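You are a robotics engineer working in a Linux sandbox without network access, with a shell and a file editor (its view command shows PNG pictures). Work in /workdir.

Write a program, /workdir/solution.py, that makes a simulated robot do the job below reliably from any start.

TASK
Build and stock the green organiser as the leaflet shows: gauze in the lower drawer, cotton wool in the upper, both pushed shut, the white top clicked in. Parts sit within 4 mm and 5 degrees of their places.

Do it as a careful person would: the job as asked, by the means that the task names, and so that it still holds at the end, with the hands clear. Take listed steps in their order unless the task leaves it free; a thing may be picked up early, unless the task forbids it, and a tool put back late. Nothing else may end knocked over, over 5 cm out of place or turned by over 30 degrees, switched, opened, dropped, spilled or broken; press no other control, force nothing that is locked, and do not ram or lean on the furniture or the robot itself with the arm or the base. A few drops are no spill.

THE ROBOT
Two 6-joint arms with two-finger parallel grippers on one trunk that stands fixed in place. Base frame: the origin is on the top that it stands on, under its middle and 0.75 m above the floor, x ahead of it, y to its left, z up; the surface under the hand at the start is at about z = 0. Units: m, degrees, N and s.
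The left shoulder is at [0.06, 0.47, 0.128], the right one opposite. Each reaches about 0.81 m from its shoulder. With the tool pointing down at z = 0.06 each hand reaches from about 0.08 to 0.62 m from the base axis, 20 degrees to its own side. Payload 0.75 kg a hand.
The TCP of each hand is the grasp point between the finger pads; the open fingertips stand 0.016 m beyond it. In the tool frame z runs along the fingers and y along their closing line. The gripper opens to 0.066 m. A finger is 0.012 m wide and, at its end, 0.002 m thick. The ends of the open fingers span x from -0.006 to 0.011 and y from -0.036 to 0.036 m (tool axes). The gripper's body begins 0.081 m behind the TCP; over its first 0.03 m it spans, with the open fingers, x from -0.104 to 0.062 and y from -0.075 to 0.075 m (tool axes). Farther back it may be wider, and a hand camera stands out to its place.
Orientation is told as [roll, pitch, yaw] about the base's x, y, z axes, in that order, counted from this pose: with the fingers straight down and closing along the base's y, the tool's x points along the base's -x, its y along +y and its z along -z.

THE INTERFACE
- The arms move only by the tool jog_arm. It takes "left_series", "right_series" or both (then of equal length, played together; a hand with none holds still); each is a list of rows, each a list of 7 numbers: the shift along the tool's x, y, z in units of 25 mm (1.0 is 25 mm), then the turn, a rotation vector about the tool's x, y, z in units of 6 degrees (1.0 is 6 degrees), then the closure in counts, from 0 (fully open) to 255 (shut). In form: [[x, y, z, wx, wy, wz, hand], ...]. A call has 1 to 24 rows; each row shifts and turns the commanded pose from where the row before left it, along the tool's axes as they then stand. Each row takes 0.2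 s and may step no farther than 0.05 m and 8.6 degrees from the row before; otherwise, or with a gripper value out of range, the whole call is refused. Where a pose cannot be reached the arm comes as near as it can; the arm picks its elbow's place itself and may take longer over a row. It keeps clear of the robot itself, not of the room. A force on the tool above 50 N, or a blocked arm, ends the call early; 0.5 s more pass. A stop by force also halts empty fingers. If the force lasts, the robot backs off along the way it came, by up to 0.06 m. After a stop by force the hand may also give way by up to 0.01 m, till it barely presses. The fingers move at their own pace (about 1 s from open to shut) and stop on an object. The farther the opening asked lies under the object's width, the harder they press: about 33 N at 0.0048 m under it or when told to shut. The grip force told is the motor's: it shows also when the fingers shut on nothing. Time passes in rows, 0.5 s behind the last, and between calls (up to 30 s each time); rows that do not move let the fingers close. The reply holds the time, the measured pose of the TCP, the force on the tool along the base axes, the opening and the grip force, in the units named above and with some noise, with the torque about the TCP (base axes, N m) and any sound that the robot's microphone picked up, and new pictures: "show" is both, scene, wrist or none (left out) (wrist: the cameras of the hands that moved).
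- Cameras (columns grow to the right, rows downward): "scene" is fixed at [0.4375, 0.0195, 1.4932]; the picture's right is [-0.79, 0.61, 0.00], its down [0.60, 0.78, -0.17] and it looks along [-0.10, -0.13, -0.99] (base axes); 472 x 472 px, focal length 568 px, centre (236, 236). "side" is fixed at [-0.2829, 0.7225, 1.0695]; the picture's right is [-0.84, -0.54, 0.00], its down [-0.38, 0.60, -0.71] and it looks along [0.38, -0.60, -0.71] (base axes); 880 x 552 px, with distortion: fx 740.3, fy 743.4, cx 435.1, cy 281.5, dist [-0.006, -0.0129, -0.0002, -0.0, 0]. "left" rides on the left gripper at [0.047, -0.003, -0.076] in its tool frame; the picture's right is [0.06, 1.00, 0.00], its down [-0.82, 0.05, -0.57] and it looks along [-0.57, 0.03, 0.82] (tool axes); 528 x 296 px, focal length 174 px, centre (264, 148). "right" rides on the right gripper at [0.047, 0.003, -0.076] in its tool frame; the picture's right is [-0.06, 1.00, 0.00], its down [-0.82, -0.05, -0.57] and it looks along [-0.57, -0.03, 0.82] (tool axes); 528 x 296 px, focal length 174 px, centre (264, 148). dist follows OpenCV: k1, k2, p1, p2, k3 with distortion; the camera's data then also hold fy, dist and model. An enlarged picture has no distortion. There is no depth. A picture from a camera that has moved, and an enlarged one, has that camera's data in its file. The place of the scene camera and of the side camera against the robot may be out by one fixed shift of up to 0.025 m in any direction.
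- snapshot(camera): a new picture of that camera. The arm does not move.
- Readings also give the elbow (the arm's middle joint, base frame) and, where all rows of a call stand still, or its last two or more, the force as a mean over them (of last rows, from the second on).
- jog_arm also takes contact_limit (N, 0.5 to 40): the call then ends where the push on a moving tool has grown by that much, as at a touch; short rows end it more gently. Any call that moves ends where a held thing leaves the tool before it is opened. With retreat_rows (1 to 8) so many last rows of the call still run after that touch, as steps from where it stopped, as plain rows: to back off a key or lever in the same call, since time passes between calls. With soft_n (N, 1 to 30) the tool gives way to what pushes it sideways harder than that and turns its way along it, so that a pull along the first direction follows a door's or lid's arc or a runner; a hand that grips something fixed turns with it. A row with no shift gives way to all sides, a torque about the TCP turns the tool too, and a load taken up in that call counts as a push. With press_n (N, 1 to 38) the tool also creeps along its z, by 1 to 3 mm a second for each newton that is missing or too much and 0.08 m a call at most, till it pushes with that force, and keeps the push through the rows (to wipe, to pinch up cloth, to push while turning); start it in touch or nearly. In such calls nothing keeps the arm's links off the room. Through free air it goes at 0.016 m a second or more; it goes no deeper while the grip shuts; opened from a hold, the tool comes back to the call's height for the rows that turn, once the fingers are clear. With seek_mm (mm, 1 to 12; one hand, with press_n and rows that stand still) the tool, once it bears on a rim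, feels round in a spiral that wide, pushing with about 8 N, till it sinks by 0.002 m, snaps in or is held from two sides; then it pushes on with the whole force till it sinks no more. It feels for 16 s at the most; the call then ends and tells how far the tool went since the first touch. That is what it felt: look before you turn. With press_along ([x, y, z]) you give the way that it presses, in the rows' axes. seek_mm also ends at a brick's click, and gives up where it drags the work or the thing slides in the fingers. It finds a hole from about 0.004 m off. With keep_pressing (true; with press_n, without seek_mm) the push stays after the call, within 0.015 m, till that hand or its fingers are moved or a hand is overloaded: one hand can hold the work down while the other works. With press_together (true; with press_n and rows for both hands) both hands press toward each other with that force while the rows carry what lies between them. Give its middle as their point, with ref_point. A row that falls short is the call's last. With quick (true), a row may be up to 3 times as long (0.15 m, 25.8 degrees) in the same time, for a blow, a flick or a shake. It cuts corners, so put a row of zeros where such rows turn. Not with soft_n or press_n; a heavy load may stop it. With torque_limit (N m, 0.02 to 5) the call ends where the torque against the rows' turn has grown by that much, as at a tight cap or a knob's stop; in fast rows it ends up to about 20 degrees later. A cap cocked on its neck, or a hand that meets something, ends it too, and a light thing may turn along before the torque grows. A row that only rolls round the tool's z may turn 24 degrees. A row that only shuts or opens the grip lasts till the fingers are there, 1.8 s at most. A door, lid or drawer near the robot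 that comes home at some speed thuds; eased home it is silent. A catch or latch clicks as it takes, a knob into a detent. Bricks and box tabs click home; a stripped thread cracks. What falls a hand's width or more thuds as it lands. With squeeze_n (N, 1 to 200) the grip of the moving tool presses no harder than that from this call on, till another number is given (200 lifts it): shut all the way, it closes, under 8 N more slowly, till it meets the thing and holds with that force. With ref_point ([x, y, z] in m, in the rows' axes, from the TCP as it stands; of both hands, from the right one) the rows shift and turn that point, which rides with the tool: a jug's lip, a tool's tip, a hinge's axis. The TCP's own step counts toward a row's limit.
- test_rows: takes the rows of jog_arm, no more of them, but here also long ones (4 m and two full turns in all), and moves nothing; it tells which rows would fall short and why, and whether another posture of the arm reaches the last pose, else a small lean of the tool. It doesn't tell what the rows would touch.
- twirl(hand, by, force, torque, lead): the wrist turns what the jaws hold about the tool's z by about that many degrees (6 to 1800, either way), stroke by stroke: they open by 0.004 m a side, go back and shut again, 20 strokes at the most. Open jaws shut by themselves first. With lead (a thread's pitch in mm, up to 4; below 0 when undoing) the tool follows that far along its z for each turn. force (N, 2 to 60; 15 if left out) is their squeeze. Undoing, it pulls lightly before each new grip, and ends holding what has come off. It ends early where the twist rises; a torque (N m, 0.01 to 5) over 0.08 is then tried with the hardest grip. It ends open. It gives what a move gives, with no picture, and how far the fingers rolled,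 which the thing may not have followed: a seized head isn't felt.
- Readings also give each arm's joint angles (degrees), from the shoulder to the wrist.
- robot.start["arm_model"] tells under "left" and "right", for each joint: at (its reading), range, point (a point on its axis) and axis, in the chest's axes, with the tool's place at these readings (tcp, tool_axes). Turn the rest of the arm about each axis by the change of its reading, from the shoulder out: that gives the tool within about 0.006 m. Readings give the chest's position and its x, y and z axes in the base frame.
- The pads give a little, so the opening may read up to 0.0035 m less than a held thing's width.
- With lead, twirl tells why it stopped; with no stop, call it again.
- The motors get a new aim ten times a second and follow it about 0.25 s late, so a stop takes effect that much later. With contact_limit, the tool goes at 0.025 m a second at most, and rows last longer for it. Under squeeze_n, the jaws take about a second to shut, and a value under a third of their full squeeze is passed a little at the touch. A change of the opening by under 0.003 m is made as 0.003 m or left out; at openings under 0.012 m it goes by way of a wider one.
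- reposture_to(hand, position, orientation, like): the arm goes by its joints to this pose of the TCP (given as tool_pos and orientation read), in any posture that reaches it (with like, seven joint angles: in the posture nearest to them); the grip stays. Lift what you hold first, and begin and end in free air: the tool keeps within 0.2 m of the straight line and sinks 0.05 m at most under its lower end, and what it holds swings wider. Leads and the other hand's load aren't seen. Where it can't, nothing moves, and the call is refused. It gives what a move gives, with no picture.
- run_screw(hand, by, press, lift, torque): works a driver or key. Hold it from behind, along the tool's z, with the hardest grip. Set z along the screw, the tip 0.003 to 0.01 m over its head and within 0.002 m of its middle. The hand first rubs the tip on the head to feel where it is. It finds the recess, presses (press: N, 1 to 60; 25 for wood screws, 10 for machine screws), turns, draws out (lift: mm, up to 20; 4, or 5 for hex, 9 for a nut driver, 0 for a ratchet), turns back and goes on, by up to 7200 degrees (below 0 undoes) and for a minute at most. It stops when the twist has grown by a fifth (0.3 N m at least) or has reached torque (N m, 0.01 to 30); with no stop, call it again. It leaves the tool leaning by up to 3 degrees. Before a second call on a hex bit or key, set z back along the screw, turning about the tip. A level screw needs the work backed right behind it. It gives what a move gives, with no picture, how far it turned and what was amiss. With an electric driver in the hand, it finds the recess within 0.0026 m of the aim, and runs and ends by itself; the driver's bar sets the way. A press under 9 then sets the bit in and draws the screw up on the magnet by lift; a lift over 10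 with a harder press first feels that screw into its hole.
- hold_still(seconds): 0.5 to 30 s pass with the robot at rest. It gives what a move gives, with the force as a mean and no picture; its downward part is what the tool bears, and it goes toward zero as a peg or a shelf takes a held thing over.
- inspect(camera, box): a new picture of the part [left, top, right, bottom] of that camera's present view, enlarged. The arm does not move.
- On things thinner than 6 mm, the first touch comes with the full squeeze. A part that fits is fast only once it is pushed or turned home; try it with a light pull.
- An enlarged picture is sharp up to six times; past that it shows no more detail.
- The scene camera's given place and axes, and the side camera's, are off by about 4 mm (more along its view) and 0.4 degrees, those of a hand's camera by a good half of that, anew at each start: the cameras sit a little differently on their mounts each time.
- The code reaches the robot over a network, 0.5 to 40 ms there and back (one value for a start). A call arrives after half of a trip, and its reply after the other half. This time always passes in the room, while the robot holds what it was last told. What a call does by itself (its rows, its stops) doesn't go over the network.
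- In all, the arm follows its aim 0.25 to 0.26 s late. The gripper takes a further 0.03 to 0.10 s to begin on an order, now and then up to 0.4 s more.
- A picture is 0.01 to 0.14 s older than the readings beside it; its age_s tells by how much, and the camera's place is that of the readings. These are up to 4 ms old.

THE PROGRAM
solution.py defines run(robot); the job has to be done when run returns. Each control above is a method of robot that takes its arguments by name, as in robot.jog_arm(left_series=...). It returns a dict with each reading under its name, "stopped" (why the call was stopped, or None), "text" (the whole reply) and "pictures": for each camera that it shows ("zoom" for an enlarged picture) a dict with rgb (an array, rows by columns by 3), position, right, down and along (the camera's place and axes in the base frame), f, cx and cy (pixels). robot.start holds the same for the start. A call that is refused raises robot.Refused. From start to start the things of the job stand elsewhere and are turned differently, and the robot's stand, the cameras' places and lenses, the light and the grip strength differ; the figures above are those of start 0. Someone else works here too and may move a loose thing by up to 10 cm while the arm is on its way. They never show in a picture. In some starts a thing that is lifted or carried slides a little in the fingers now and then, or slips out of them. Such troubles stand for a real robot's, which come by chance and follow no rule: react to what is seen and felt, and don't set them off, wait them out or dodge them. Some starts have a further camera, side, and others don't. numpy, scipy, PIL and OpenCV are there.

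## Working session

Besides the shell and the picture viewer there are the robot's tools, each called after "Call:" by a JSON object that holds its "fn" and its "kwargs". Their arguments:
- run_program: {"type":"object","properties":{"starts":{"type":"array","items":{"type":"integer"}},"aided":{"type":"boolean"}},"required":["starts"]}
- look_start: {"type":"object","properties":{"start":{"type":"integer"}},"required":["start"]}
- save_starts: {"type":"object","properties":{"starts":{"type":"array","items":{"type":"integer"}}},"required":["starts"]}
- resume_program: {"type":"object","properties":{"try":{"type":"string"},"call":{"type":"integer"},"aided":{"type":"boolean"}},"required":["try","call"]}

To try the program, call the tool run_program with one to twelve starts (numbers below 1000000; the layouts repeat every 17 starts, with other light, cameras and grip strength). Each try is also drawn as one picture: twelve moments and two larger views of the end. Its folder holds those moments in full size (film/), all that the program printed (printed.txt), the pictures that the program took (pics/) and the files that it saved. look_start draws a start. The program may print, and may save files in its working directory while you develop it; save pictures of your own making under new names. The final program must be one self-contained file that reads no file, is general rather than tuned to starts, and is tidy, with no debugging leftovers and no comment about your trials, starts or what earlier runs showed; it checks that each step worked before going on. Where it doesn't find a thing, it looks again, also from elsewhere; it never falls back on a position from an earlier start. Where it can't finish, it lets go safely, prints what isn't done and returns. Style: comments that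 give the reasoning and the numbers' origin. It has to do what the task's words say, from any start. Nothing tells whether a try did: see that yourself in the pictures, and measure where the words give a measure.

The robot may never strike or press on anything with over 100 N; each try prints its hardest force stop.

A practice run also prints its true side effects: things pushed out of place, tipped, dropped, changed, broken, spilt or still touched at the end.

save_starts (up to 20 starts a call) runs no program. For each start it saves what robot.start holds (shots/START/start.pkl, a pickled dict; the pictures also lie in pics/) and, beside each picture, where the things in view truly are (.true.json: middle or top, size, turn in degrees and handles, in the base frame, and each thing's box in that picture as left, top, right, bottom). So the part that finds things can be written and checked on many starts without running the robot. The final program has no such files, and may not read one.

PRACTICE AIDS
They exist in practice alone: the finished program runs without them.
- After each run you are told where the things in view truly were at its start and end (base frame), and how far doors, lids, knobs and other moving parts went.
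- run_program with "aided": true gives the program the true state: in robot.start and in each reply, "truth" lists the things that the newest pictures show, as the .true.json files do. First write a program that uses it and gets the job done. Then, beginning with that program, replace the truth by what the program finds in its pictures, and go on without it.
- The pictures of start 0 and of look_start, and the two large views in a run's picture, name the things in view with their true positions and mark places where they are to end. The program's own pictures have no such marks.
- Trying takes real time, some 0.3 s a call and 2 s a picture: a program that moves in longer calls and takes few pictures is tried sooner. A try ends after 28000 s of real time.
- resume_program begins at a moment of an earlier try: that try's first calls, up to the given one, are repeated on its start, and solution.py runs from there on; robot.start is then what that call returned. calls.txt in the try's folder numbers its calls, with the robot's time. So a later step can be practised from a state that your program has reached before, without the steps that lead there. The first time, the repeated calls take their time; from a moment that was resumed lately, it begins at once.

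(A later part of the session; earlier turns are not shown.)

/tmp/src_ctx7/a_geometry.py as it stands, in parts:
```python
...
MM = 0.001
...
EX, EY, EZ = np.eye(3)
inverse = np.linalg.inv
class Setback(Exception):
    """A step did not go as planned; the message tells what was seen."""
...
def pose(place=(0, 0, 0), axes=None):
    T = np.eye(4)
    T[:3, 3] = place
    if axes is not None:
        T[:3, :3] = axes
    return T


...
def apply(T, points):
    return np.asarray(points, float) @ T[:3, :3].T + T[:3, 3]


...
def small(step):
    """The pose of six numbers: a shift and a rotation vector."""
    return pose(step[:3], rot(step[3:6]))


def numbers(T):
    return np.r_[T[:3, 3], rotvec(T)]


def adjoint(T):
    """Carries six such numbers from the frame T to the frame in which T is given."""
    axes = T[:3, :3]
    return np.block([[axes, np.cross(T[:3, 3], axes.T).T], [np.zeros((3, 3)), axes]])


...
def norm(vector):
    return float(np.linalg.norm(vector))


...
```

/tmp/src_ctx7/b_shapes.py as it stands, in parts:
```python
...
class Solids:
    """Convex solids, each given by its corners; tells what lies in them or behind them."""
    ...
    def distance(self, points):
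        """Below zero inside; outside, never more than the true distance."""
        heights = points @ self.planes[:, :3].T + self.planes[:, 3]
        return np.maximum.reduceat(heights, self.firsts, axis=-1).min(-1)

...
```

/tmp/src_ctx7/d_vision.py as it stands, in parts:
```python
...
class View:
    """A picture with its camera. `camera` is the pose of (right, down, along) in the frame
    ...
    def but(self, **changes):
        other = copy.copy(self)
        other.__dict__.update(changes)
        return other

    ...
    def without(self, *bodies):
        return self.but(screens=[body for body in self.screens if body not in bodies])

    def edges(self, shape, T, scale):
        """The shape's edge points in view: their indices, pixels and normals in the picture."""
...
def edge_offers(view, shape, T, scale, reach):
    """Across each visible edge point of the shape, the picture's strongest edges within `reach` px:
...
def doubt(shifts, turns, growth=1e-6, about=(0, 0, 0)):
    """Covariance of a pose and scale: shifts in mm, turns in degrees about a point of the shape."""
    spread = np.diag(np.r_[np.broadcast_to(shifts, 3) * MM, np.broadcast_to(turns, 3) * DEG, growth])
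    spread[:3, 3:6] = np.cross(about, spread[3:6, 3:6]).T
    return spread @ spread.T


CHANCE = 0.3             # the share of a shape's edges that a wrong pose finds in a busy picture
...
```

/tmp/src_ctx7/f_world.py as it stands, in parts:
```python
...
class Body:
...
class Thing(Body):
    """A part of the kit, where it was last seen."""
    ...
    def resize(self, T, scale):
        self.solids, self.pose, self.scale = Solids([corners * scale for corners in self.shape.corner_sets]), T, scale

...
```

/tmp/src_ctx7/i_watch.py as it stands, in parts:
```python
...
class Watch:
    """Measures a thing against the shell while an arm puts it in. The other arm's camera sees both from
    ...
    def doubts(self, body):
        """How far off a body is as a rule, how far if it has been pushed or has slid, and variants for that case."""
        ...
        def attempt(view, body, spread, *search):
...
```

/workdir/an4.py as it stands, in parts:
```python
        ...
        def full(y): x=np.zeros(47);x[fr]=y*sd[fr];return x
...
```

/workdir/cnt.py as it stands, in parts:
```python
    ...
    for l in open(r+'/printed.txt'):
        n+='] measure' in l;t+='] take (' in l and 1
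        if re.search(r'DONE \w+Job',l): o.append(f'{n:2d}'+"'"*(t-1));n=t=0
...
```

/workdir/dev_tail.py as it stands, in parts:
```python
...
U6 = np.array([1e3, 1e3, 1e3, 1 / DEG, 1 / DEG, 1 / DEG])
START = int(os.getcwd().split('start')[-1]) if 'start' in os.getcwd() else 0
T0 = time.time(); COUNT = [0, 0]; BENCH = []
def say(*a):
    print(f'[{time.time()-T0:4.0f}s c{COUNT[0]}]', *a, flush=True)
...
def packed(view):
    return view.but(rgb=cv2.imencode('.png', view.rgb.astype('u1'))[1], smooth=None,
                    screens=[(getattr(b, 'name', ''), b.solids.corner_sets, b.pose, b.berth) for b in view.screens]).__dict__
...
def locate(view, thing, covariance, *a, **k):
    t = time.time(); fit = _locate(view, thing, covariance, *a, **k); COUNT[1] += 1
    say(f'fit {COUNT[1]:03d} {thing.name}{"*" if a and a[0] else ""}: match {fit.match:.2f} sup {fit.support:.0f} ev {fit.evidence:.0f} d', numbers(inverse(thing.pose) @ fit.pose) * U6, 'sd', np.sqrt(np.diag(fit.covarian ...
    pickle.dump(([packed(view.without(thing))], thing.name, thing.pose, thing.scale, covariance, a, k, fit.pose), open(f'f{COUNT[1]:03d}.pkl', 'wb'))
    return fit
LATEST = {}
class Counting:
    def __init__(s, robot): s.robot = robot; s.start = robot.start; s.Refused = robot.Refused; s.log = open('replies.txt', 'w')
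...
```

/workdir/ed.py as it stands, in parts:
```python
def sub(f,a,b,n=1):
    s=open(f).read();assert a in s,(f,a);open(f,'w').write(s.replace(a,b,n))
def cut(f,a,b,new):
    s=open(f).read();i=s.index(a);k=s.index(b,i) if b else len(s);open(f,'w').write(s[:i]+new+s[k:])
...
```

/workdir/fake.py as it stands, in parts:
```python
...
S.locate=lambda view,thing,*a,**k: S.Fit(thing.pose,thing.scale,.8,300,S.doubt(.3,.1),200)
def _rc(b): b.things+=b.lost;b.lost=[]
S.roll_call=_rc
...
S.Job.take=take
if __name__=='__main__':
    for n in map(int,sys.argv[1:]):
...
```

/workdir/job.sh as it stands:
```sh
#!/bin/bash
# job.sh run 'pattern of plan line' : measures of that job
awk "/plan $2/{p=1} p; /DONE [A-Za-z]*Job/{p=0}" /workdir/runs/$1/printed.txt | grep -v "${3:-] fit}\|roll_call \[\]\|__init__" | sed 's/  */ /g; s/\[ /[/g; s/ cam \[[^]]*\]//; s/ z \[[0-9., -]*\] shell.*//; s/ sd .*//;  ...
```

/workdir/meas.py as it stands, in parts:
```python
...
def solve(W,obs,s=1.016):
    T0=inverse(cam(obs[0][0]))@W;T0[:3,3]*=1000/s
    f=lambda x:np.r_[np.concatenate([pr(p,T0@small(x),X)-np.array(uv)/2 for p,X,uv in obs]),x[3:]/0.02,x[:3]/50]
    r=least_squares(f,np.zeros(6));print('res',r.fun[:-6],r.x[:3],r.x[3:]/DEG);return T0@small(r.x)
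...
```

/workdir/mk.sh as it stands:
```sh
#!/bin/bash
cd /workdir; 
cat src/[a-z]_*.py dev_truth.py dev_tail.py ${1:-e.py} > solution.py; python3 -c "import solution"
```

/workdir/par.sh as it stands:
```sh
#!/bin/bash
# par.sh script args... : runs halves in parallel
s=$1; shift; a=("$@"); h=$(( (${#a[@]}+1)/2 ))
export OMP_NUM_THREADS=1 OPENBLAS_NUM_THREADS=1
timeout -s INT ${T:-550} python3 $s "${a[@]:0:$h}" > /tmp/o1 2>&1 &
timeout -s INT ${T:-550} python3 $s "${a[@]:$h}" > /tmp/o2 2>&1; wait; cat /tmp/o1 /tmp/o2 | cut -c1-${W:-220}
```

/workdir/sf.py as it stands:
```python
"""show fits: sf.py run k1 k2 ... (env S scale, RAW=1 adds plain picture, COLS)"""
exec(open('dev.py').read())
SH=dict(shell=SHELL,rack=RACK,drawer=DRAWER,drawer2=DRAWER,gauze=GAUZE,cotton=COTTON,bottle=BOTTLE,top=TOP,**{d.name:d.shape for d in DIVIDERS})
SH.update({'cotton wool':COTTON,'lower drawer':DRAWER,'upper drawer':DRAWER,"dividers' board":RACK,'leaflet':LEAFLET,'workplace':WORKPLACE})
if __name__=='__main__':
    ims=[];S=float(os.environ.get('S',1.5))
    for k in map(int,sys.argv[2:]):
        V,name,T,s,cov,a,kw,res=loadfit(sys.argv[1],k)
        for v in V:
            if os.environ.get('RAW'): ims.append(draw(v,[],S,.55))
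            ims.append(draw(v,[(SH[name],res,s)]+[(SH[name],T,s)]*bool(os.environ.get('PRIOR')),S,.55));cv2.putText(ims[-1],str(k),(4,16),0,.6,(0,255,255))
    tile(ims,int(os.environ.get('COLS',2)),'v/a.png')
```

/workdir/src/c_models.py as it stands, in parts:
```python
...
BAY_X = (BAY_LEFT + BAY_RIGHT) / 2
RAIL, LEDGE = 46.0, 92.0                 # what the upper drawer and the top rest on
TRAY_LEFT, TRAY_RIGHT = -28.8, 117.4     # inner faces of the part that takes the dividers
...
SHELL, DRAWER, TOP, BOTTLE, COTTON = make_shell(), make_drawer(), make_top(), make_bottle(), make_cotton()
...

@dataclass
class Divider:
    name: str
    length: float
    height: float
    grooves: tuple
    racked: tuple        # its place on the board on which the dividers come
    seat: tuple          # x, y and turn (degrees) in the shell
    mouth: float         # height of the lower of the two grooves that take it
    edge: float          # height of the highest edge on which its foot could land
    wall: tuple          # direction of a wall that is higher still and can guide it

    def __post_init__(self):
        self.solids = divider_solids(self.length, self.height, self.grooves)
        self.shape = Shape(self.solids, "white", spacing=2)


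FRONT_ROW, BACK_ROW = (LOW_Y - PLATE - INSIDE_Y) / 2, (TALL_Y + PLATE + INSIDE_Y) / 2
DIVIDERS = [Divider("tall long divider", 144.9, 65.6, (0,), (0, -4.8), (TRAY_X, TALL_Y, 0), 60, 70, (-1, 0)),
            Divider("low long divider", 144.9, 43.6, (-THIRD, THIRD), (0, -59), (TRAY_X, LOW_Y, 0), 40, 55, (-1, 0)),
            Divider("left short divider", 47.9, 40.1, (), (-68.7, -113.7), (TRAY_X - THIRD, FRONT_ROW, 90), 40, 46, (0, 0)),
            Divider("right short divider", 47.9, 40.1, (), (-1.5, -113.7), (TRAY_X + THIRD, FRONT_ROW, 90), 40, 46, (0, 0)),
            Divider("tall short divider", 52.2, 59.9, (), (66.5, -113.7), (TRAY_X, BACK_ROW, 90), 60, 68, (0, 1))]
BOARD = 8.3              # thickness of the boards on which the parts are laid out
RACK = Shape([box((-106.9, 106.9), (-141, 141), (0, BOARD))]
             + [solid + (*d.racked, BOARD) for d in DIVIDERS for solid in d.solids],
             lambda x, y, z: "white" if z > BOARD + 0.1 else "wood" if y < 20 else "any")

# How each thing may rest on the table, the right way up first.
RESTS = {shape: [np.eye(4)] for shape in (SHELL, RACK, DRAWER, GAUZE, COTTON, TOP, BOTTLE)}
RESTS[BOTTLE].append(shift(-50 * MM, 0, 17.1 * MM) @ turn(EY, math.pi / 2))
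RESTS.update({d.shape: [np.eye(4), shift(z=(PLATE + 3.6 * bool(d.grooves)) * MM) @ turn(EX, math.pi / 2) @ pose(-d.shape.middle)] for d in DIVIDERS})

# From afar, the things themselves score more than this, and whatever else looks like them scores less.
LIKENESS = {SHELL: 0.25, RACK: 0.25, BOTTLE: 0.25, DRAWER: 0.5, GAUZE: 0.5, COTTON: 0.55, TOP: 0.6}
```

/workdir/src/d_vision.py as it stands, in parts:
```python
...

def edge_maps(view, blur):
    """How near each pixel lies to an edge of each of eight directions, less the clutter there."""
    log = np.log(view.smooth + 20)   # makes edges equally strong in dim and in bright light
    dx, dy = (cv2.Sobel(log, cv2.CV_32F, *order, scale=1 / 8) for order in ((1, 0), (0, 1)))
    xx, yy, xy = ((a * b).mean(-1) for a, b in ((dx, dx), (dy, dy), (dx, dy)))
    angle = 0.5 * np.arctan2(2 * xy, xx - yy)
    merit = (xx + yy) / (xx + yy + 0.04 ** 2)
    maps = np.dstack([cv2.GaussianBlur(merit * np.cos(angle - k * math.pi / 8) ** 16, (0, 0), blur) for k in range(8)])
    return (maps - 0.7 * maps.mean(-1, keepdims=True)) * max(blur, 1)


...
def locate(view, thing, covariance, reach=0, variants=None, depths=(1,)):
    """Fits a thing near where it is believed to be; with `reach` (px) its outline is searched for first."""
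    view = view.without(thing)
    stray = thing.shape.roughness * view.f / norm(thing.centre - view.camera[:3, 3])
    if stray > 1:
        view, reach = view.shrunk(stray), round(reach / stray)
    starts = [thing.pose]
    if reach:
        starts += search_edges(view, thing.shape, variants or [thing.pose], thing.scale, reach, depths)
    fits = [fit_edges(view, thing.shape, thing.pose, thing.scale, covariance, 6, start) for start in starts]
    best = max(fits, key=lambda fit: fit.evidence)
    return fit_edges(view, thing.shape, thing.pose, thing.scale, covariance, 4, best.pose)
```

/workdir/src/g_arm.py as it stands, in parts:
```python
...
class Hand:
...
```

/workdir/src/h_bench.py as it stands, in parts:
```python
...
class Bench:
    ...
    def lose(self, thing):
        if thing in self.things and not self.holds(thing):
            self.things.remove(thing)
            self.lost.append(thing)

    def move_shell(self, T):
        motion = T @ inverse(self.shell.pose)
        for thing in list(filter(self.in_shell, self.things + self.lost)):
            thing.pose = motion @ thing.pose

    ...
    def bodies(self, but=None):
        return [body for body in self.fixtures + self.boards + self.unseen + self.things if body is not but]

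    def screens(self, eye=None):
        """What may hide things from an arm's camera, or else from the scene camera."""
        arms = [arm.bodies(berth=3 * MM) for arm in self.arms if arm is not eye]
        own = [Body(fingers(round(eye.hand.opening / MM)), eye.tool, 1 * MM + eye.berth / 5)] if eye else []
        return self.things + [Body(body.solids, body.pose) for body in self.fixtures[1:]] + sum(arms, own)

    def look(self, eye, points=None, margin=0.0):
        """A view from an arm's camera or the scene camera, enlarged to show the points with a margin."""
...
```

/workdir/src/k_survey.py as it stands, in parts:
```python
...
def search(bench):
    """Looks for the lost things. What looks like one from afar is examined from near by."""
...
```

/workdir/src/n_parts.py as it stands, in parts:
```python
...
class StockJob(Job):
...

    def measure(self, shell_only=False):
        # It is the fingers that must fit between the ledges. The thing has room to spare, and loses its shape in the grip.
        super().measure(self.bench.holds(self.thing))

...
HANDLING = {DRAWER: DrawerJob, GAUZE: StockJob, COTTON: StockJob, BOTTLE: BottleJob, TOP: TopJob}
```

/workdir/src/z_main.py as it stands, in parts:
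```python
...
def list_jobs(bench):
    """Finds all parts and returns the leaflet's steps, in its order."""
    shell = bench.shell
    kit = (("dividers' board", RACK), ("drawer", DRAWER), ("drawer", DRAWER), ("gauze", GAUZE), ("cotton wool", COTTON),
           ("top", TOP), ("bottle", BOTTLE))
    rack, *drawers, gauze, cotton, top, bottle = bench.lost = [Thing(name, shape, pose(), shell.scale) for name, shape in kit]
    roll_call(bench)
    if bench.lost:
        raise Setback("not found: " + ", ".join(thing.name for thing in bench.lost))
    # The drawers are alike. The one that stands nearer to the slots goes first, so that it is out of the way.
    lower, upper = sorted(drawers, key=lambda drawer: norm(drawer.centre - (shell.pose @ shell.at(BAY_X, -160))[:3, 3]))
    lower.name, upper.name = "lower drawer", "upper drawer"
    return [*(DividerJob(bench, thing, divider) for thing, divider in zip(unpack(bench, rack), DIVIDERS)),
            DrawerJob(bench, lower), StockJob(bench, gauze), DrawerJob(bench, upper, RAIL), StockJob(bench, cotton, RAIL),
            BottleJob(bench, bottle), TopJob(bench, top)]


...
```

```bash
cd /workdir && ./job.sh 024_start103 Bottle xx | grep "fit.*bottle" | head -12;  ./job.sh 024_start135 Bottle xx | grep "fit.*bottle" | sed -n 7,12p; ./job.sh 024_start135 TopJob xx | grep "fit.*top" | head -7
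```

```text
c568] fit 272 bottle*: match 0.54 sup 72 ev 31 d [1.15 -1.21 -0.4 -0.25 -0.9 -0.32]
c571] fit 273 bottle: match 0.56 sup 73 ev 33 d [-0. 0.04 -0.22 -0.14 -0.09 1.43]
c587] fit 277 bottle: match 0.51 sup 73 ev 29 d [-2.71 1.63 0.64 2.09 0.26 0.52]
c587] fit 278 bottle*: match 0.52 sup 74 ev 29 d [-2.73 1.55 0.71 2.12 0.22 0.29]
c587] fit 279 bottle: match 0.48 sup 48 ev 16 d [-0.49 -1.68 -0.54 -0.51 0.42 0.4 ]
c592] fit 283 bottle: match 0.59 sup 92 ev 44 d [0.23 -1.64 2.79 -0.13 -0.56 0.06]
c592] fit 284 bottle*: match 0.60 sup 93 ev 45 d [0.21 -1.72 2.86 -0.15 -0.57 0.52]
c592] fit 285 bottle: match 0.35 sup 34 ev 2 d [0.81 0.13 0.39 -0.18 0.08 -0.1 ]
c600] fit 289 bottle: match 0.67 sup 76 ev 41 d [-3.44 -1.62 -2. -1.32 0.9 0.53]
c600] fit 290 bottle*: match 0.68 sup 76 ev 42 d [-3.37 -1.56 -2.14 -1.36 0.89 1.03]
c600] fit 291 bottle: match 0.26 sup 25 ev -6 d [0.18 0.78 0.16 0.15 -0.02 0.18]
c605] fit 295 bottle: match 0.68 sup 83 ev 47 d [-0.31 -0.52 -0.12 -0.42 0.22 0.1 ]
c662] fit 304 bottle*: match 0.55 sup 78 ev 36 d [0.87 0.59 -0.25 0.16 -0.15 0.16]
c662] fit 305 bottle: match 0.66 sup 21 ev 10 d [-0.23 -0.08 0.62 -0.02 -0.18 0. ]
c671] fit 308 bottle: match 0.56 sup 80 ev 37 d [0.13 0.78 -0.41 0.18 0.28 0.07]
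c671] fit 309 bottle*: match 0.56 sup 80 ev 37 d [0.12 0.78 -0.42 0.18 0.28 0.04]
c671] fit 310 bottle: match 0.74 sup 24 ev 13 d [-0.13 -0.2 0.49 -0.08 -0.11 -0. ]
c680] fit 313 bottle: match 0.60 sup 59 ev 27 d [8.46 3.67 0.72 1.3 -3.62 0.91]
c771] fit 372 top*: match 0.49 sup 150 ev 55 d [-6.04 6.18 -1.85 0.38 0.12 -0.18]
c773] fit 373 top: match 0.47 sup 145 ev 53 d [0.11 0.47 0.08 0.03 -0.02 0.03]
c785] fit 377 top: match 0.60 sup 180 ev 85 d [3.52 -0.75 -4.91 -0.75 -1.87 -0.71]
c785] fit 378 top*: match 0.66 sup 190 ev 104 d [-0. -5.01 -1.79 0.32 -0.79 0.07]
c785] fit 379 top: match 0.22 sup 42 ev -29 d [-1.78 -0.72 2.42 -0.07 0.71 0.08]
c791] fit 383 top: match 0.65 sup 199 ev 106 d [1.05 -0.99 0.18 -0.03 -0.25 0.24]
c791] fit 384 top*: match 0.65 sup 199 ev 106 d [1.07 -0.97 0.16 -0.02 -0.26 0.25]
```

```bash
cd /workdir && S=1.45 python3 sf.py 024_start103 290 291; cp v/a.png v/b.png; S=1.45 python3 sf.py 024_start135 313 372 378 379; python3 -c "
import cv2,numpy as np
cv2.imwrite('v/a.png',np.vstack([cv2.imread('v/b.png'),cv2.imread('v/a.png')]))"
```

```text
(no output)
```

View /workdir/v/a.png

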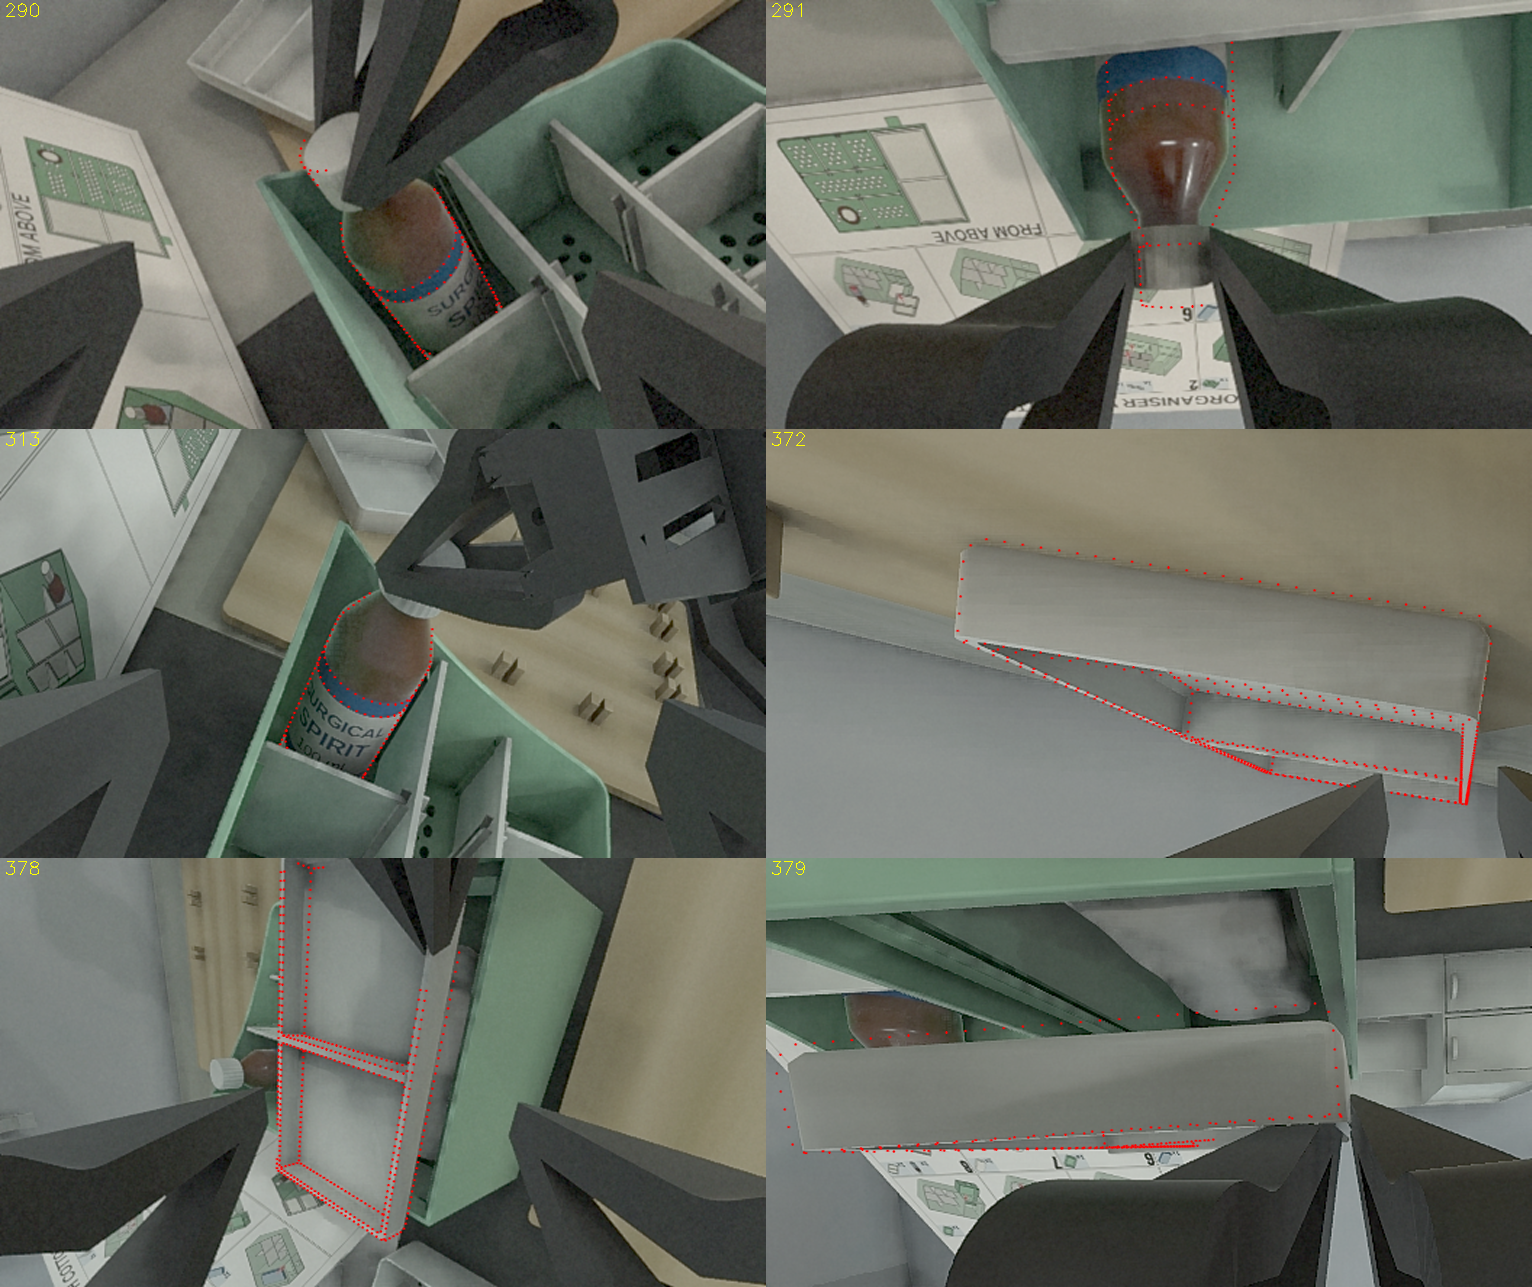

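```bash
cd /workdir && grep -n "def loadfit" -A 12 dev.py | cut -c1-200; cat > mb.py <<'E'
"""measure benchmark: mb.py tag run... ; replays Watch.measure on saved pictures"""
import sys,re,os,pickle,time,types,numpy as np,cv2
sys.path.insert(0,'/workdir');import solution as S
S.locate=S._locate;S.say=lambda *a:None
SH=dict(S.SHAPES,**{'cotton wool':S.COTTON,'lower drawer':S.DRAWER,'upper drawer':S.DRAWER})
CACHE={}
def solids(cs):
    k=(len(cs),np.asarray(cs[0]).tobytes())
    if k not in CACHE: CACHE[k]=S.Solids(cs)
    return CACHE[k]
def load(run,k):
    V,name,T,s,cov,a,kw,res=pickle.load(open(f'/workdir/runs/{run}/f{k:03d}.pkl','rb'));out=[]
    for d in V:
        v=S.View.__new__(S.View);v.__dict__.update(d);v.rgb=cv2.imdecode(v.rgb,1).astype('f4');v.smooth=cv2.GaussianBlur(v.rgb,(0,0),.6)
        v.screens=[S.Body(solids(c),P,b) for n,c,P,b in v.screens];out.append(v)
    return out,name,T,s
def vec(s): return np.array(s.replace(',',' ').split(),float)
def events(run):
    fits=[]
    for l in open(f'/workdir/runs/{run}/printed.txt'):
        if m:=re.search(r'\] fit (\d+) ([^:*]+)',l): fits.append((int(m[1]),m[2]));continue
        if m:=re.search(r'__init__ \[(.*?)\]',l): eye=vec(m[1])/1e3
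        if '] measure' in l and (m:=re.search(r'ERR \[(.*?)\]',l)) and fits[-1][1] not in('shell','gauze','cotton wool'):
            yield re.search(r' c(\d+)',l)[1],fits,eye,vec(re.search(r'measure \[(.*?)\]',l)[1]),vec(m[1])
        fits=[]
def replay(run,fits,eye,old,err):
    views={};bodies={};cam=None
    for k,n in fits:
        V,name,T,s=load(run,k);bodies.setdefault(n,(name,T,s))
        for v in V:
            side=S.norm(S.apply(S.inverse(bodies['shell'][1]),v.camera[:3,3])-eye)<.035
            if side: cam=v.camera if cam is None else cam;v.camera=cam
            views.setdefault((n,side),v)
    if len(views)<4: return None
    def thing(name,T,s):
        t=S.Thing.__new__(S.Thing);t.__dict__.update(name=name,shape=SH[name],berth=0,pose=T,scale=s,solids=solids([c*s for c in SH[name].corner_sets]),haunts=[]);return t
    shell,t=[thing(*b) for b in bodies.values()]
    fing=views[n,False].screens[-1];op=2*abs(fing.solids.corner_sets[0][:,1]).min()
    held=(.0005<op<.005) or (t.shape is S.BOTTLE and .01<op<.03)
    b=S.Bench.__new__(S.Bench);other=types.SimpleNamespace(hand=S.Hand());arm=types.SimpleNamespace(other=other,tool=fing.pose,hand=S.Hand(op,t if held else None,S.inverse(fing.pose)@t.pose))
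    b.arms,b.shell,b.things,b.lost=[arm,other],shell,[shell,t],[]
    b.look=lambda e,pts,m: views['shell' if np.allclose(pts,shell.corners) else n,e is other].but()
    w=S.Watch.__new__(S.Watch);w.__dict__.update(bench=b,arm=arm,thing=t,play=S.HANDLING.get(t.shape,S.Job).play,site=S.pose(t.centre+(S.EY@shell.pose[:3,:3].T*.06 if t.shape is S.DRAWER else 0)),error=np.eye(4))
    truth=S.apply(S.small(old/S.U6*np.repeat([t.scale,1],3)),t.solids.middle)-err/1e3
    try: w.measure()
    except S.Setback: return n,held,np.full(3,99.)
    return n,held,(S.apply(S.inverse(shell.pose),t.centre)-truth)*1e3
if __name__=='__main__':
    for run in sys.argv[1:]:
        R=[];t0=time.time()
        for c,fits,eye,old,err in events(run):
            if os.environ.get('ONLY','') not in fits[-1][1]: continue
            r=replay(run,fits,eye,old,err)
            if r: R.append((run,c,*r,err))
        pickle.dump(R,open(f'/tmp/mb_{os.environ["TAG"]}_{run}.pkl','wb'))
E
cat > mbs.py <<'E'
import sys,glob,pickle,numpy as np,os
np.set_printoptions(precision=1,suppress=True)
for tag in sys.argv[1:]:
    R=sum((pickle.load(open(f,'rb')) for f in sorted(glob.glob(f'/tmp/mb_{tag.rstrip("!")}_*'))),[]);k=5 if tag.endswith('!') else 4;o=[];bad=[]
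    for w in('long','short','drawer','bottle','top'):
        Q=[r for r in R if w in r[2]]
        if not Q: continue
        E=np.array([r[k] for r in Q]);m=np.median(E,0);d=np.linalg.norm(E-m,axis=1)
        o.append(f'{w} n{len(E)} {m} med {np.median(d):.2f} >2.5:{(d>2.5).sum()} >4:{(d>4).sum()}');bad+=[f'{r[0][-3:]}c{r[1]}{w[0]}{"h"*int(r[3])}:{x:.0f}' for r,x in zip(Q,d) if x>3.5]
    print(tag,' | '.join(o))
    if os.environ.get('BAD'): print('   ',*bad)
E
time TAG=old ./par.sh mb.py $(ls runs | grep '^02[34]'); BAD=1 python3 mbs.py 'old!' old
```

```text
22:def loadfit(run,k):
23-    V,name,T,s,cov,a,kw,res=pickle.load(open(f'runs/{run}/f{k:03d}.pkl','rb'));return [unpack(v) for v in V],name,T,s,cov,a,kw,res
old! long n137 [-0.   0.5 -1.2] med 0.99 >2.5:3 >4:1 | short n142 [-0.2  0.2 -0.6] med 1.14 >2.5:17 >4:5 | drawer n150 [-0.3  1.  -0.9] med 1.75 >2.5:52 >4:14 | bottle n80 [-1.   0.4 -0.8] med 1.71 >2.5:22 >4:10 | top n89 [-0.8 -0.1 -1.9] med 1.73 >2.5:29 >4:20
    107c190l:8 102c184s:6 102c187s:8 102c190s:9 109c314s:7 110c229s:4 117c254s:7 102c433d:7 104c339d:4 104c343d:4 109c401d:5 109c406d:5 109c409d:8 109c412d:8 109c415d:6 109c421d:5 109c427d:7 109c509d:5 109c516d:7 110c436d:26 110c447d:29 111c473d:4 111c478d:4 111c514d:4 104c605b:4 103c592b:5 103c600b:9 103c605b:8 103c617b:6 107c740b:5 107c745b:5 110c752b:5 135c685b:4 135c689b:4 135c697b:5 135c704b:4 104c700t:9 104c707t:10 104c714t:13 104c722t:25 104c728t:35 104c733t:37 104c742t:42 104c748t:50 104c755t:51 104c762t:58 104c771t:45 104c778t:44 104c800t:6 104c803t:6 104c806t:7 104c811t:7 103c830t:4 135c785t:9 135c791t:10 135c800t:11 135c810t:13
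old long n137 [-0.   0.5 -1.2] med 0.99 >2.5:4 >4:1 | short n142 [-0.2  0.2 -0.6] med 1.17 >2.5:21 >4:7 | drawer n150 [-0.3  1.1 -0.9] med 1.95 >2.5:55 >4:19 | bottle n80 [-1.   0.3 -0.6] med 1.67 >2.5:24 >4:15 | top n89 [-0.8 -0.1 -2.1] med 1.79 >2.5:32 >4:24
    107c190l:8 102c190s:9 109c314s:7 109c342s:21 118c191s:5 118c241s:5 103c351s:4 110c229s:10 117c194s:5 102c433d:7 104c339d:4 104c343d:4 109c401d:4 109c406d:5 109c409d:8 109c412d:10 109c415d:6 109c421d:5 109c427d:8 109c509d:5 109c516d:4 109c621d:4 118c355d:172 110c436d:5 110c447d:29 110c456d:172 110c578d:4 111c397d:4 111c473d:4 111c478d:4 111c507d:5 111c514d:6 135c416d:4 135c421d:6 104c605b:4 109c678b:4 109c692b:9 109c739b:4 118c528b:7 103c592b:5 103c600b:8 103c605b:8 103c617b:7 107c740b:6 107c745b:5 107c757b:5 107c793b:4 110c680b:7 110c752b:5 135c685b:4 135c689b:4 135c697b:4 104c648t:11 104c700t:9 104c707t:9 104c714t:13 104c722t:25 104c728t:35 104c733t:50 104c742t:42 104c748t:50 104c755t:51 104c762t:58 104c771t:45 104c778t:44 104c800t:6 104c803t:6 104c806t:7 104c811t:6 109c790t:10 107c838t:18 107c878t:5 110c781t:9 135c785t:10 135c791t:11 135c800t:12 135c810t:4
real	3m48.133s
user	7m27.060s
sys	0m4.197s
```

```bash
cd /workdir && PYTHONPATH=. python3 - <<'E'
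from ed import *
cut(D,'''@dataclass
class Fit:''','def edge_maps','''@dataclass
class Fit:
    pose: np.ndarray
    scale: float
    match: float = 0.0            # share of the expected edges that a picture shows; of several, the worst
    support: float = 0.0          # weighted number of edge points found, likewise
    covariance: np.ndarray = None
    evidence: float = -np.inf     # support beyond what chance gives, less a price for straying from the belief
    drift: np.ndarray = None      # shift, turn and growth from the belief, for one view after another


def drift_to(thing, T):
    return np.r_[numbers(inverse(thing.pose) @ T), 0]


def fit_edges(views, thing, covariance, drift, reach=6, seeds=24):
    """Refines a thing's drift, believed to be none with that covariance, till its edges meet the pictures'.

    Thin walls give double edges and so false minima; several seeds are annealed side by side.
    """
    fit = failure = Fit(thing.pose, thing.scale, covariance=covariance, drift=0 * drift)
    random = np.random.default_rng(0)
    # Neighbouring points err alike, so their pull is reckoned as that of points 1.5 px in doubt.
    stiffness = inverse(covariance) * 1.5 ** 2
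    for span, count in ((reach, seeds), (max(3, reach / 2), seeds // 2 + 1), (2, 1)):
        offers = [edge_offers(view, thing.shape, thing.pose @ small(d), thing.scale * (1 + d[6]), span)
                  for view, d in zip(views, drift.reshape(-1, 7))]
        if None in offers:
            return failure
        places, merits, weights, motions = zip(*offers)
        place, merit, weight, motion = *map(np.concatenate, (places, merits, weights)), block_diag(*motions)
        seed_spread = inverse((motion.T * weight) @ motion / weight.sum() * 16 / span ** 2 + stiffness / 2)
        steps = random.standard_normal((count, len(drift))) @ np.linalg.cholesky((seed_spread + seed_spread.T) / 2).T
        steps[0] = 0
        for blur in np.geomspace(span / 2.5, 0.6, 8):
            miss = place - (steps @ motion.T)[..., None]
            share = merit * np.exp(-0.5 * np.minimum((miss / blur) ** 2, 60))
            met = share.max(-1)
            share *= (weight / (share.sum(-1) + 0.15))[..., None]
            normal = (motion.T * share.sum(-1)[:, None]) @ motion + stiffness
            pull = (share * miss).sum(-1) @ motion - (drift + steps) @ stiffness
            steps += np.linalg.solve(normal, pull[..., None])[..., 0]
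        evidence = (met - CHANCE) @ weight - 0.3 * np.einsum("si,ij,sj->s", drift + steps, stiffness, drift + steps)
        best = np.argmax(evidence)
        drift = np.ravel([[*numbers(small(d) @ small(step)), d[6] + step[6]] for d, step in zip(drift.reshape(-1, 7), steps[best].reshape(-1, 7))])
        supports = block_diag(*weights) @ met[best]
        fit = Fit(thing.pose @ small(drift), thing.scale * (1 + drift[6]), min(supports / list(map(sum, weights))), min(supports),
                  inverse(normal[best]) * 1.5 ** 2, evidence[best], drift)
    return fit


''')
cut(D,'''    fits = [fit_edges(view, thing.shape''',None,'''    best = max((fit_edges([view], thing, covariance, drift_to(thing, start)) for start in starts), key=lambda fit: fit.evidence)
    return fit_edges([view], thing, covariance, best.drift, 4)


def triangulate(views, thing, covariance, *search):
    """Fits a thing to each of two views and to both at once. Returns the best fit and the part of the drift that it tells."""
    halves, both = (slice(7), slice(7, 14)), [view.without(thing) for view in views]
    singles = [locate(view, thing, covariance[half, half], *search) for view, half in zip(views, halves)]
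    joint = [fit_edges(both, thing, covariance, np.concatenate([fit.drift for fit in singles]), 4)]
    if joint[0].match < 0.65:
        # One view alone is easily wrong about the distance.
        for (view, half, fit), farther in itertools.product(zip(views, halves, singles), (-0.04, -0.02, 0, 0.02, 0.04)):
            drift = drift_to(thing, pose(farther * (thing.centre - view.camera[:3, 3])) @ fit.pose)
            joint.append(fit_edges(both, thing, covariance, covariance[:, half] @ np.linalg.solve(covariance[half, half], drift), seeds=12))
    return max([*zip(singles, halves), *zip(joint, itertools.repeat(slice(14)))], key=lambda item: (item[0].is_sound, item[0].evidence))
''')
sub(D,'''    drift: np.ndarray = None      # shift, turn and growth from the belief, for one view after another
''','''    drift: np.ndarray = None      # shift, turn and growth from the belief, for one view after another

    @property
    def is_sound(self):
        return self.match > 0.42 and self.support > 12
''')
cut(I,'''    def measure(self, shell_only=False):''',None,'''    def attempt(self, body, views, spread, *search):
        """Returns a body's fit, the steps that it calls for (of the shell, the thing and the error) and their covariance."""
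        rates = np.vstack([np.eye(7, 6) @ np.hstack([
            adjoint(inverse(body.pose) @ self.bench.shell.pose) * (body not in self.bench.loose), np.eye(6) * (body is self.thing),
            -adjoint(inverse(body.pose) @ self.site) * by_other_arm]) for by_other_arm in (1, 0)])
        # The models' sizes are good to 0.2 mm, but the outline of glass is vague.
        growth = G_BOTTLE if body.shape is BOTTLE else G_MM * MM / norm(body.solids.high - body.solids.low)
        expected = rates @ spread @ rates.T + np.kron(np.eye(2), doubt(NOISE, NOISE / 2, growth, body.solids.middle))
        fit, part = triangulate(views, body, expected, *search)
        gain = spread @ rates[part].T @ inverse(expected[part, part])
        return fit, (gain @ fit.drift).reshape(3, 6), spread - gain @ (expected[part, part] - fit.covariance) @ gain.T

    def measure(self, shell_only=False):
        bench, arm, thing, shell = self.bench, self.arm, self.thing, self.bench.shell
        spread = block_diag(self.doubts(shell)[0], self.doubts(thing)[0], doubt(3, 0.8)[:6, :6])
        for body in [shell] if shell_only else [shell, thing]:
            views = [bench.look(eye, body.corners, 25 * MM) for eye in (arm.other, arm)]
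            views[0].camera = self.error @ views[0].camera
            _, jump, variants = self.doubts(body)
            wider = spread + block_diag(jump * (body is shell), jump * (body is thing), 0 * jump)
            fit, steps, spread = self.attempt(body, views, spread)
            if fit.match < 0.7 and fit.evidence < 200:
                far = self.attempt(body, views, wider, 60, variants, (0.95, 1, 1.05))
                if far[0].is_sound and far[0].evidence > 1.2 * fit.evidence + 5:
                    fit, steps, spread = far
            if not fit.is_sound or fit.evidence < 25 * (body is shell):
                bench.lose(body)
                raise Setback(f"the {body.name} is not where it should be")
            bench.move_shell(shell.pose @ small(steps[0]))
            thing.pose = thing.pose @ small(steps[1])
            self.error = self.site @ small(steps[2]) @ inverse(self.site) @ self.error
        if arm.hand.load and not shell_only:
            arm.hand.grip = inverse(arm.tool) @ thing.pose
''')
sub(T,"T0 = time.time();","G_BOTTLE, G_MM, NOISE = eval(os.environ.get('P', '.02,.2,.2'))\nT0 = time.time();")
sub(T,"LATEST = {}\n",'''_triangulate = triangulate
def triangulate(views, thing, covariance, *a):
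    global locate
    t = time.time(); l, locate = locate, _locate
    try: fit, part = _triangulate(views, thing, covariance, *a)
    finally: locate = l
    COUNT[1] += 1
    say(f'fit {COUNT[1]:03d} {thing.name}{"*" if a else ""}: {part.start or 0}-{part.stop} match {fit.match:.2f} sup {fit.support:.0f} ev {fit.evidence:.0f} d', fit.drift[:6] * U6, 'sd', np.sqrt(np.diag(fit.covariance))[:6] * U6, f'{time.time()-t:.1f}s')
    pickle.dump(([packed(v.without(thing)) for v in views], thing.name, thing.pose, thing.scale, covariance, a, {}, fit.pose), open(f'f{COUNT[1]:03d}.pkl', 'wb'))
    return fit, part
LATEST = {}
''')
sub('mb.py',"S.locate=S._locate;","S.locate=S._locate;S.triangulate=S._triangulate;")
sub('mb.py',"            if os.environ.get('ONLY','') not in fits[-1][1]: continue\n","            if os.environ.get('ONLY','') not in fits[-1][1] or (run=='023_start104' and int(c)>690) or abs(err).max()>20: continue\n")
sub('mbs.py',"[]);k=5","[]);R=[r for r in R if not(r[0]=='023_start104' and int(r[1])>690) and abs(r[5]).max()<=20];k=5")
sub('fake.py',"def _rc(b)","S.triangulate=lambda views,thing,cov,*a: (S.Fit(thing.pose,thing.scale,.8,300,cov/9,200,np.zeros(14)),slice(14))\ndef _rc(b)")
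E
sed -n 71,79p src/a_geometry.py; ./mk.sh; time TAG=j1 ./par.sh mb.py $(ls runs | grep '^02[34]'); python3 mbs.py 'old!' old;  BAD=1 python3 mbs.py j1
```

```text
def small(step):
    """The pose of six numbers: a shift and a rotation vector."""
    return pose(step[:3], rot(step[3:6]))


def numbers(T):
    return np.r_[T[:3, 3], rotvec(T)]


old! long n137 [-0.   0.5 -1.2] med 0.99 >2.5:3 >4:1 | short n142 [-0.2  0.2 -0.6] med 1.14 >2.5:17 >4:5 | drawer n148 [-0.3  0.9 -0.9] med 1.72 >2.5:51 >4:12 | bottle n80 [-1.   0.4 -0.8] med 1.71 >2.5:22 >4:10 | top n73 [-0.7 -0.1 -1.6] med 1.36 >2.5:13 >4:4
old long n137 [-0.   0.5 -1.2] med 0.99 >2.5:4 >4:1 | short n142 [-0.2  0.2 -0.6] med 1.17 >2.5:21 >4:7 | drawer n148 [-0.3  1.1 -0.9] med 1.94 >2.5:53 >4:17 | bottle n80 [-1.   0.3 -0.6] med 1.67 >2.5:24 >4:15 | top n73 [-0.6 -0.1 -1.7] med 1.55 >2.5:16 >4:8
j1 long n137 [-0.   0.5 -1.2] med 0.98 >2.5:2 >4:0 | short n142 [-0.2  0.2 -0.7] med 1.08 >2.5:10 >4:3 | drawer n148 [-0.4  1.  -0.9] med 1.86 >2.5:49 >4:17 | bottle n80 [-0.7  0.4 -1.9] med 1.53 >2.5:11 >4:2 | top n73 [-0.5 -0.1 -1.5] med 1.44 >2.5:9 >4:4
    104c111l:4 102c187s:4 103c351s:7 110c229s:9 102c469d:5 102c480d:4 104c339d:4 104c343d:4 109c401d:5 109c406d:5 109c409d:9 109c412d:11 109c415d:6 109c421d:5 109c427d:10 109c509d:5 109c516d:4 118c355d:172 118c449d:4 110c456d:172 110c555d:4 110c607d:172 111c473d:4 111c478d:4 111c507d:4 111c514d:5 135c416d:5 135c421d:7 104c605b:4 110c719b:5 135c697b:4 104c672t:5 104c680t:4 135c791t:11 135c800t:12 135c810t:4
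real	8m37.189s
user	16m40.294s
sys	0m5.551s
```

```bash
cd /workdir && cat > mb1.py <<'E'
"""mb1.py 024_start110,456 ...: replays single measures with pictures"""
from mb import *
ims=[];tri=S.triangulate;last=[]
def draw(v,t,T,k=float(os.environ.get('S',1.3))):
    im=cv2.resize((255*(v.rgb[:,:,::-1]/255)**.6).astype('u1'),None,fx=k,fy=k,interpolation=cv2.INTER_CUBIC)
    for p in v.edges(t.shape,T,t.scale)[1]: cv2.circle(im,tuple(np.round(((p+.5)*k-.5)*8).astype(int)),5,(0,0,255),-1,cv2.LINE_AA,3)
    return im
def f(views,t,cov,*a):
    fit,part=tri(views,t,cov,*a)
    if t.name!='shell' or os.environ.get('SHELL') or fit.match<.6:
        print(' ',t.name,'*'*bool(a),part.start or 0,part.stop,f'm {fit.match:.2f} s {fit.support:.0f} ev {fit.evidence:.0f}',(fit.drift[:6]*S.U6).round(1),[(round(float(x.match),2),round(max(x.evidence,-99))) for x in (S.locate(v,t,cov[h,h],*a) for v,h in zip(views,(slice(7),slice(7,14))))])
    if not os.environ.get('SHELL') or t.name=='shell': last[:]=[draw(v,t,t.pose@S.small(d)) for v,d in zip(views,np.resize(fit.drift,(2,7)))]
    return fit,part
S.triangulate=f
for a in sys.argv[1:]:
    run,c=a.split(',');e=next(e for e in events(run) if e[0]==c);print(a,'logged',e[-1]);print('  ->',replay(run,*e[1:]));ims.append(np.hstack(last))
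cv2.imwrite('/workdir/v/a.png',np.vstack(ims))
E
python3 mb1.py 024_start110,456 024_start135,791 024_start110,229 024_start103,351 | sed 's/  */ /g'
```

```text
024_start110,456 logged [-0.41 -1.28 0.32]
 shell 0 14 m 0.57 s 82 ev 288 [-9. 4.7 -0.3 0. 0.1 -4.2] [(0.6, 253), (0.42, 18)]
 lower drawer 7 14 m 0.32 s 15 ev -1 [ 0.7 2. -0.4 0.9 -0. 0.2] [(0.3, -1), (0.32, -1)]
 lower drawer * 0 7 m 0.33 s 33 ev 2 [ 0.4 -7.1 -0.4 0.6 0. 0.2] [(0.33, 2), (0.32, -1)]
 -> ('lower drawer', False, array([99., 99., 99.]))
024_start135,791 logged [ 5.44 4.91 -8.36]
 shell 0 14 m 0.58 s 74 ev 122 [-0.2 0. 0.3 0. 0.1 -0.1] [(0.58, 86), (0.59, 36)]
 shell * 0 14 m 0.58 s 74 ev 122 [-0.2 0. 0.2 0. 0.1 -0.1] [(0.58, 86), (0.58, 36)]
 top 0 7 m 0.66 s 203 ev 110 [ 1.6 0.1 -1.7 0.3 -0.7 0.4] [(0.66, 110), (0.39, 15)]
 top * 0 7 m 0.70 s 205 ev 116 [-5. -5.2 4.5 0.6 1.7 0.9] [(0.7, 116), (0.54, 38)]
 -> ('top', False, array([ 6. , 5.16, -8.94]))
024_start110,229 logged [ 0.4 -0.01 3.15]
 shell 0 14 m 0.54 s 420 ev 437 [ 0.8 -0. 0.1 -0. -0. 0.3] [(0.53, 184), (0.69, 252)]
 left short divider 7 14 m 0.43 s 33 ev 9 [-1.2 -0.9 0.2 -0.2 0.3 -1.1] [(0.0, -99), (0.43, 9)]
 left short divider * 7 14 m 0.81 s 84 ev 52 [ 7.8 1.8 5. -0.2 -2.3 -1. ] [(0.0, -99), (0.81, 52)]
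 -> ('left short divider', False, array([0.52, 6.48, 5.84]))
024_start103,351 logged [0.26 3.57 0.01]
 tall short divider 0 14 m 0.63 s 18 ev 35 [ 1.2 -1.7 -1.7 -0. -0.2 0.1] [(0.67, 10), (0.84, 25)]
 tall short divider * 0 14 m 0.51 s 29 ev 70 [-8.9 -1.9 -1.9 -0. -0.3 0.4] [(0.58, 16), (0.91, 42)]
 -> ('tall short divider', False, array([ 0.3 , -6.56, -0.12]))
```

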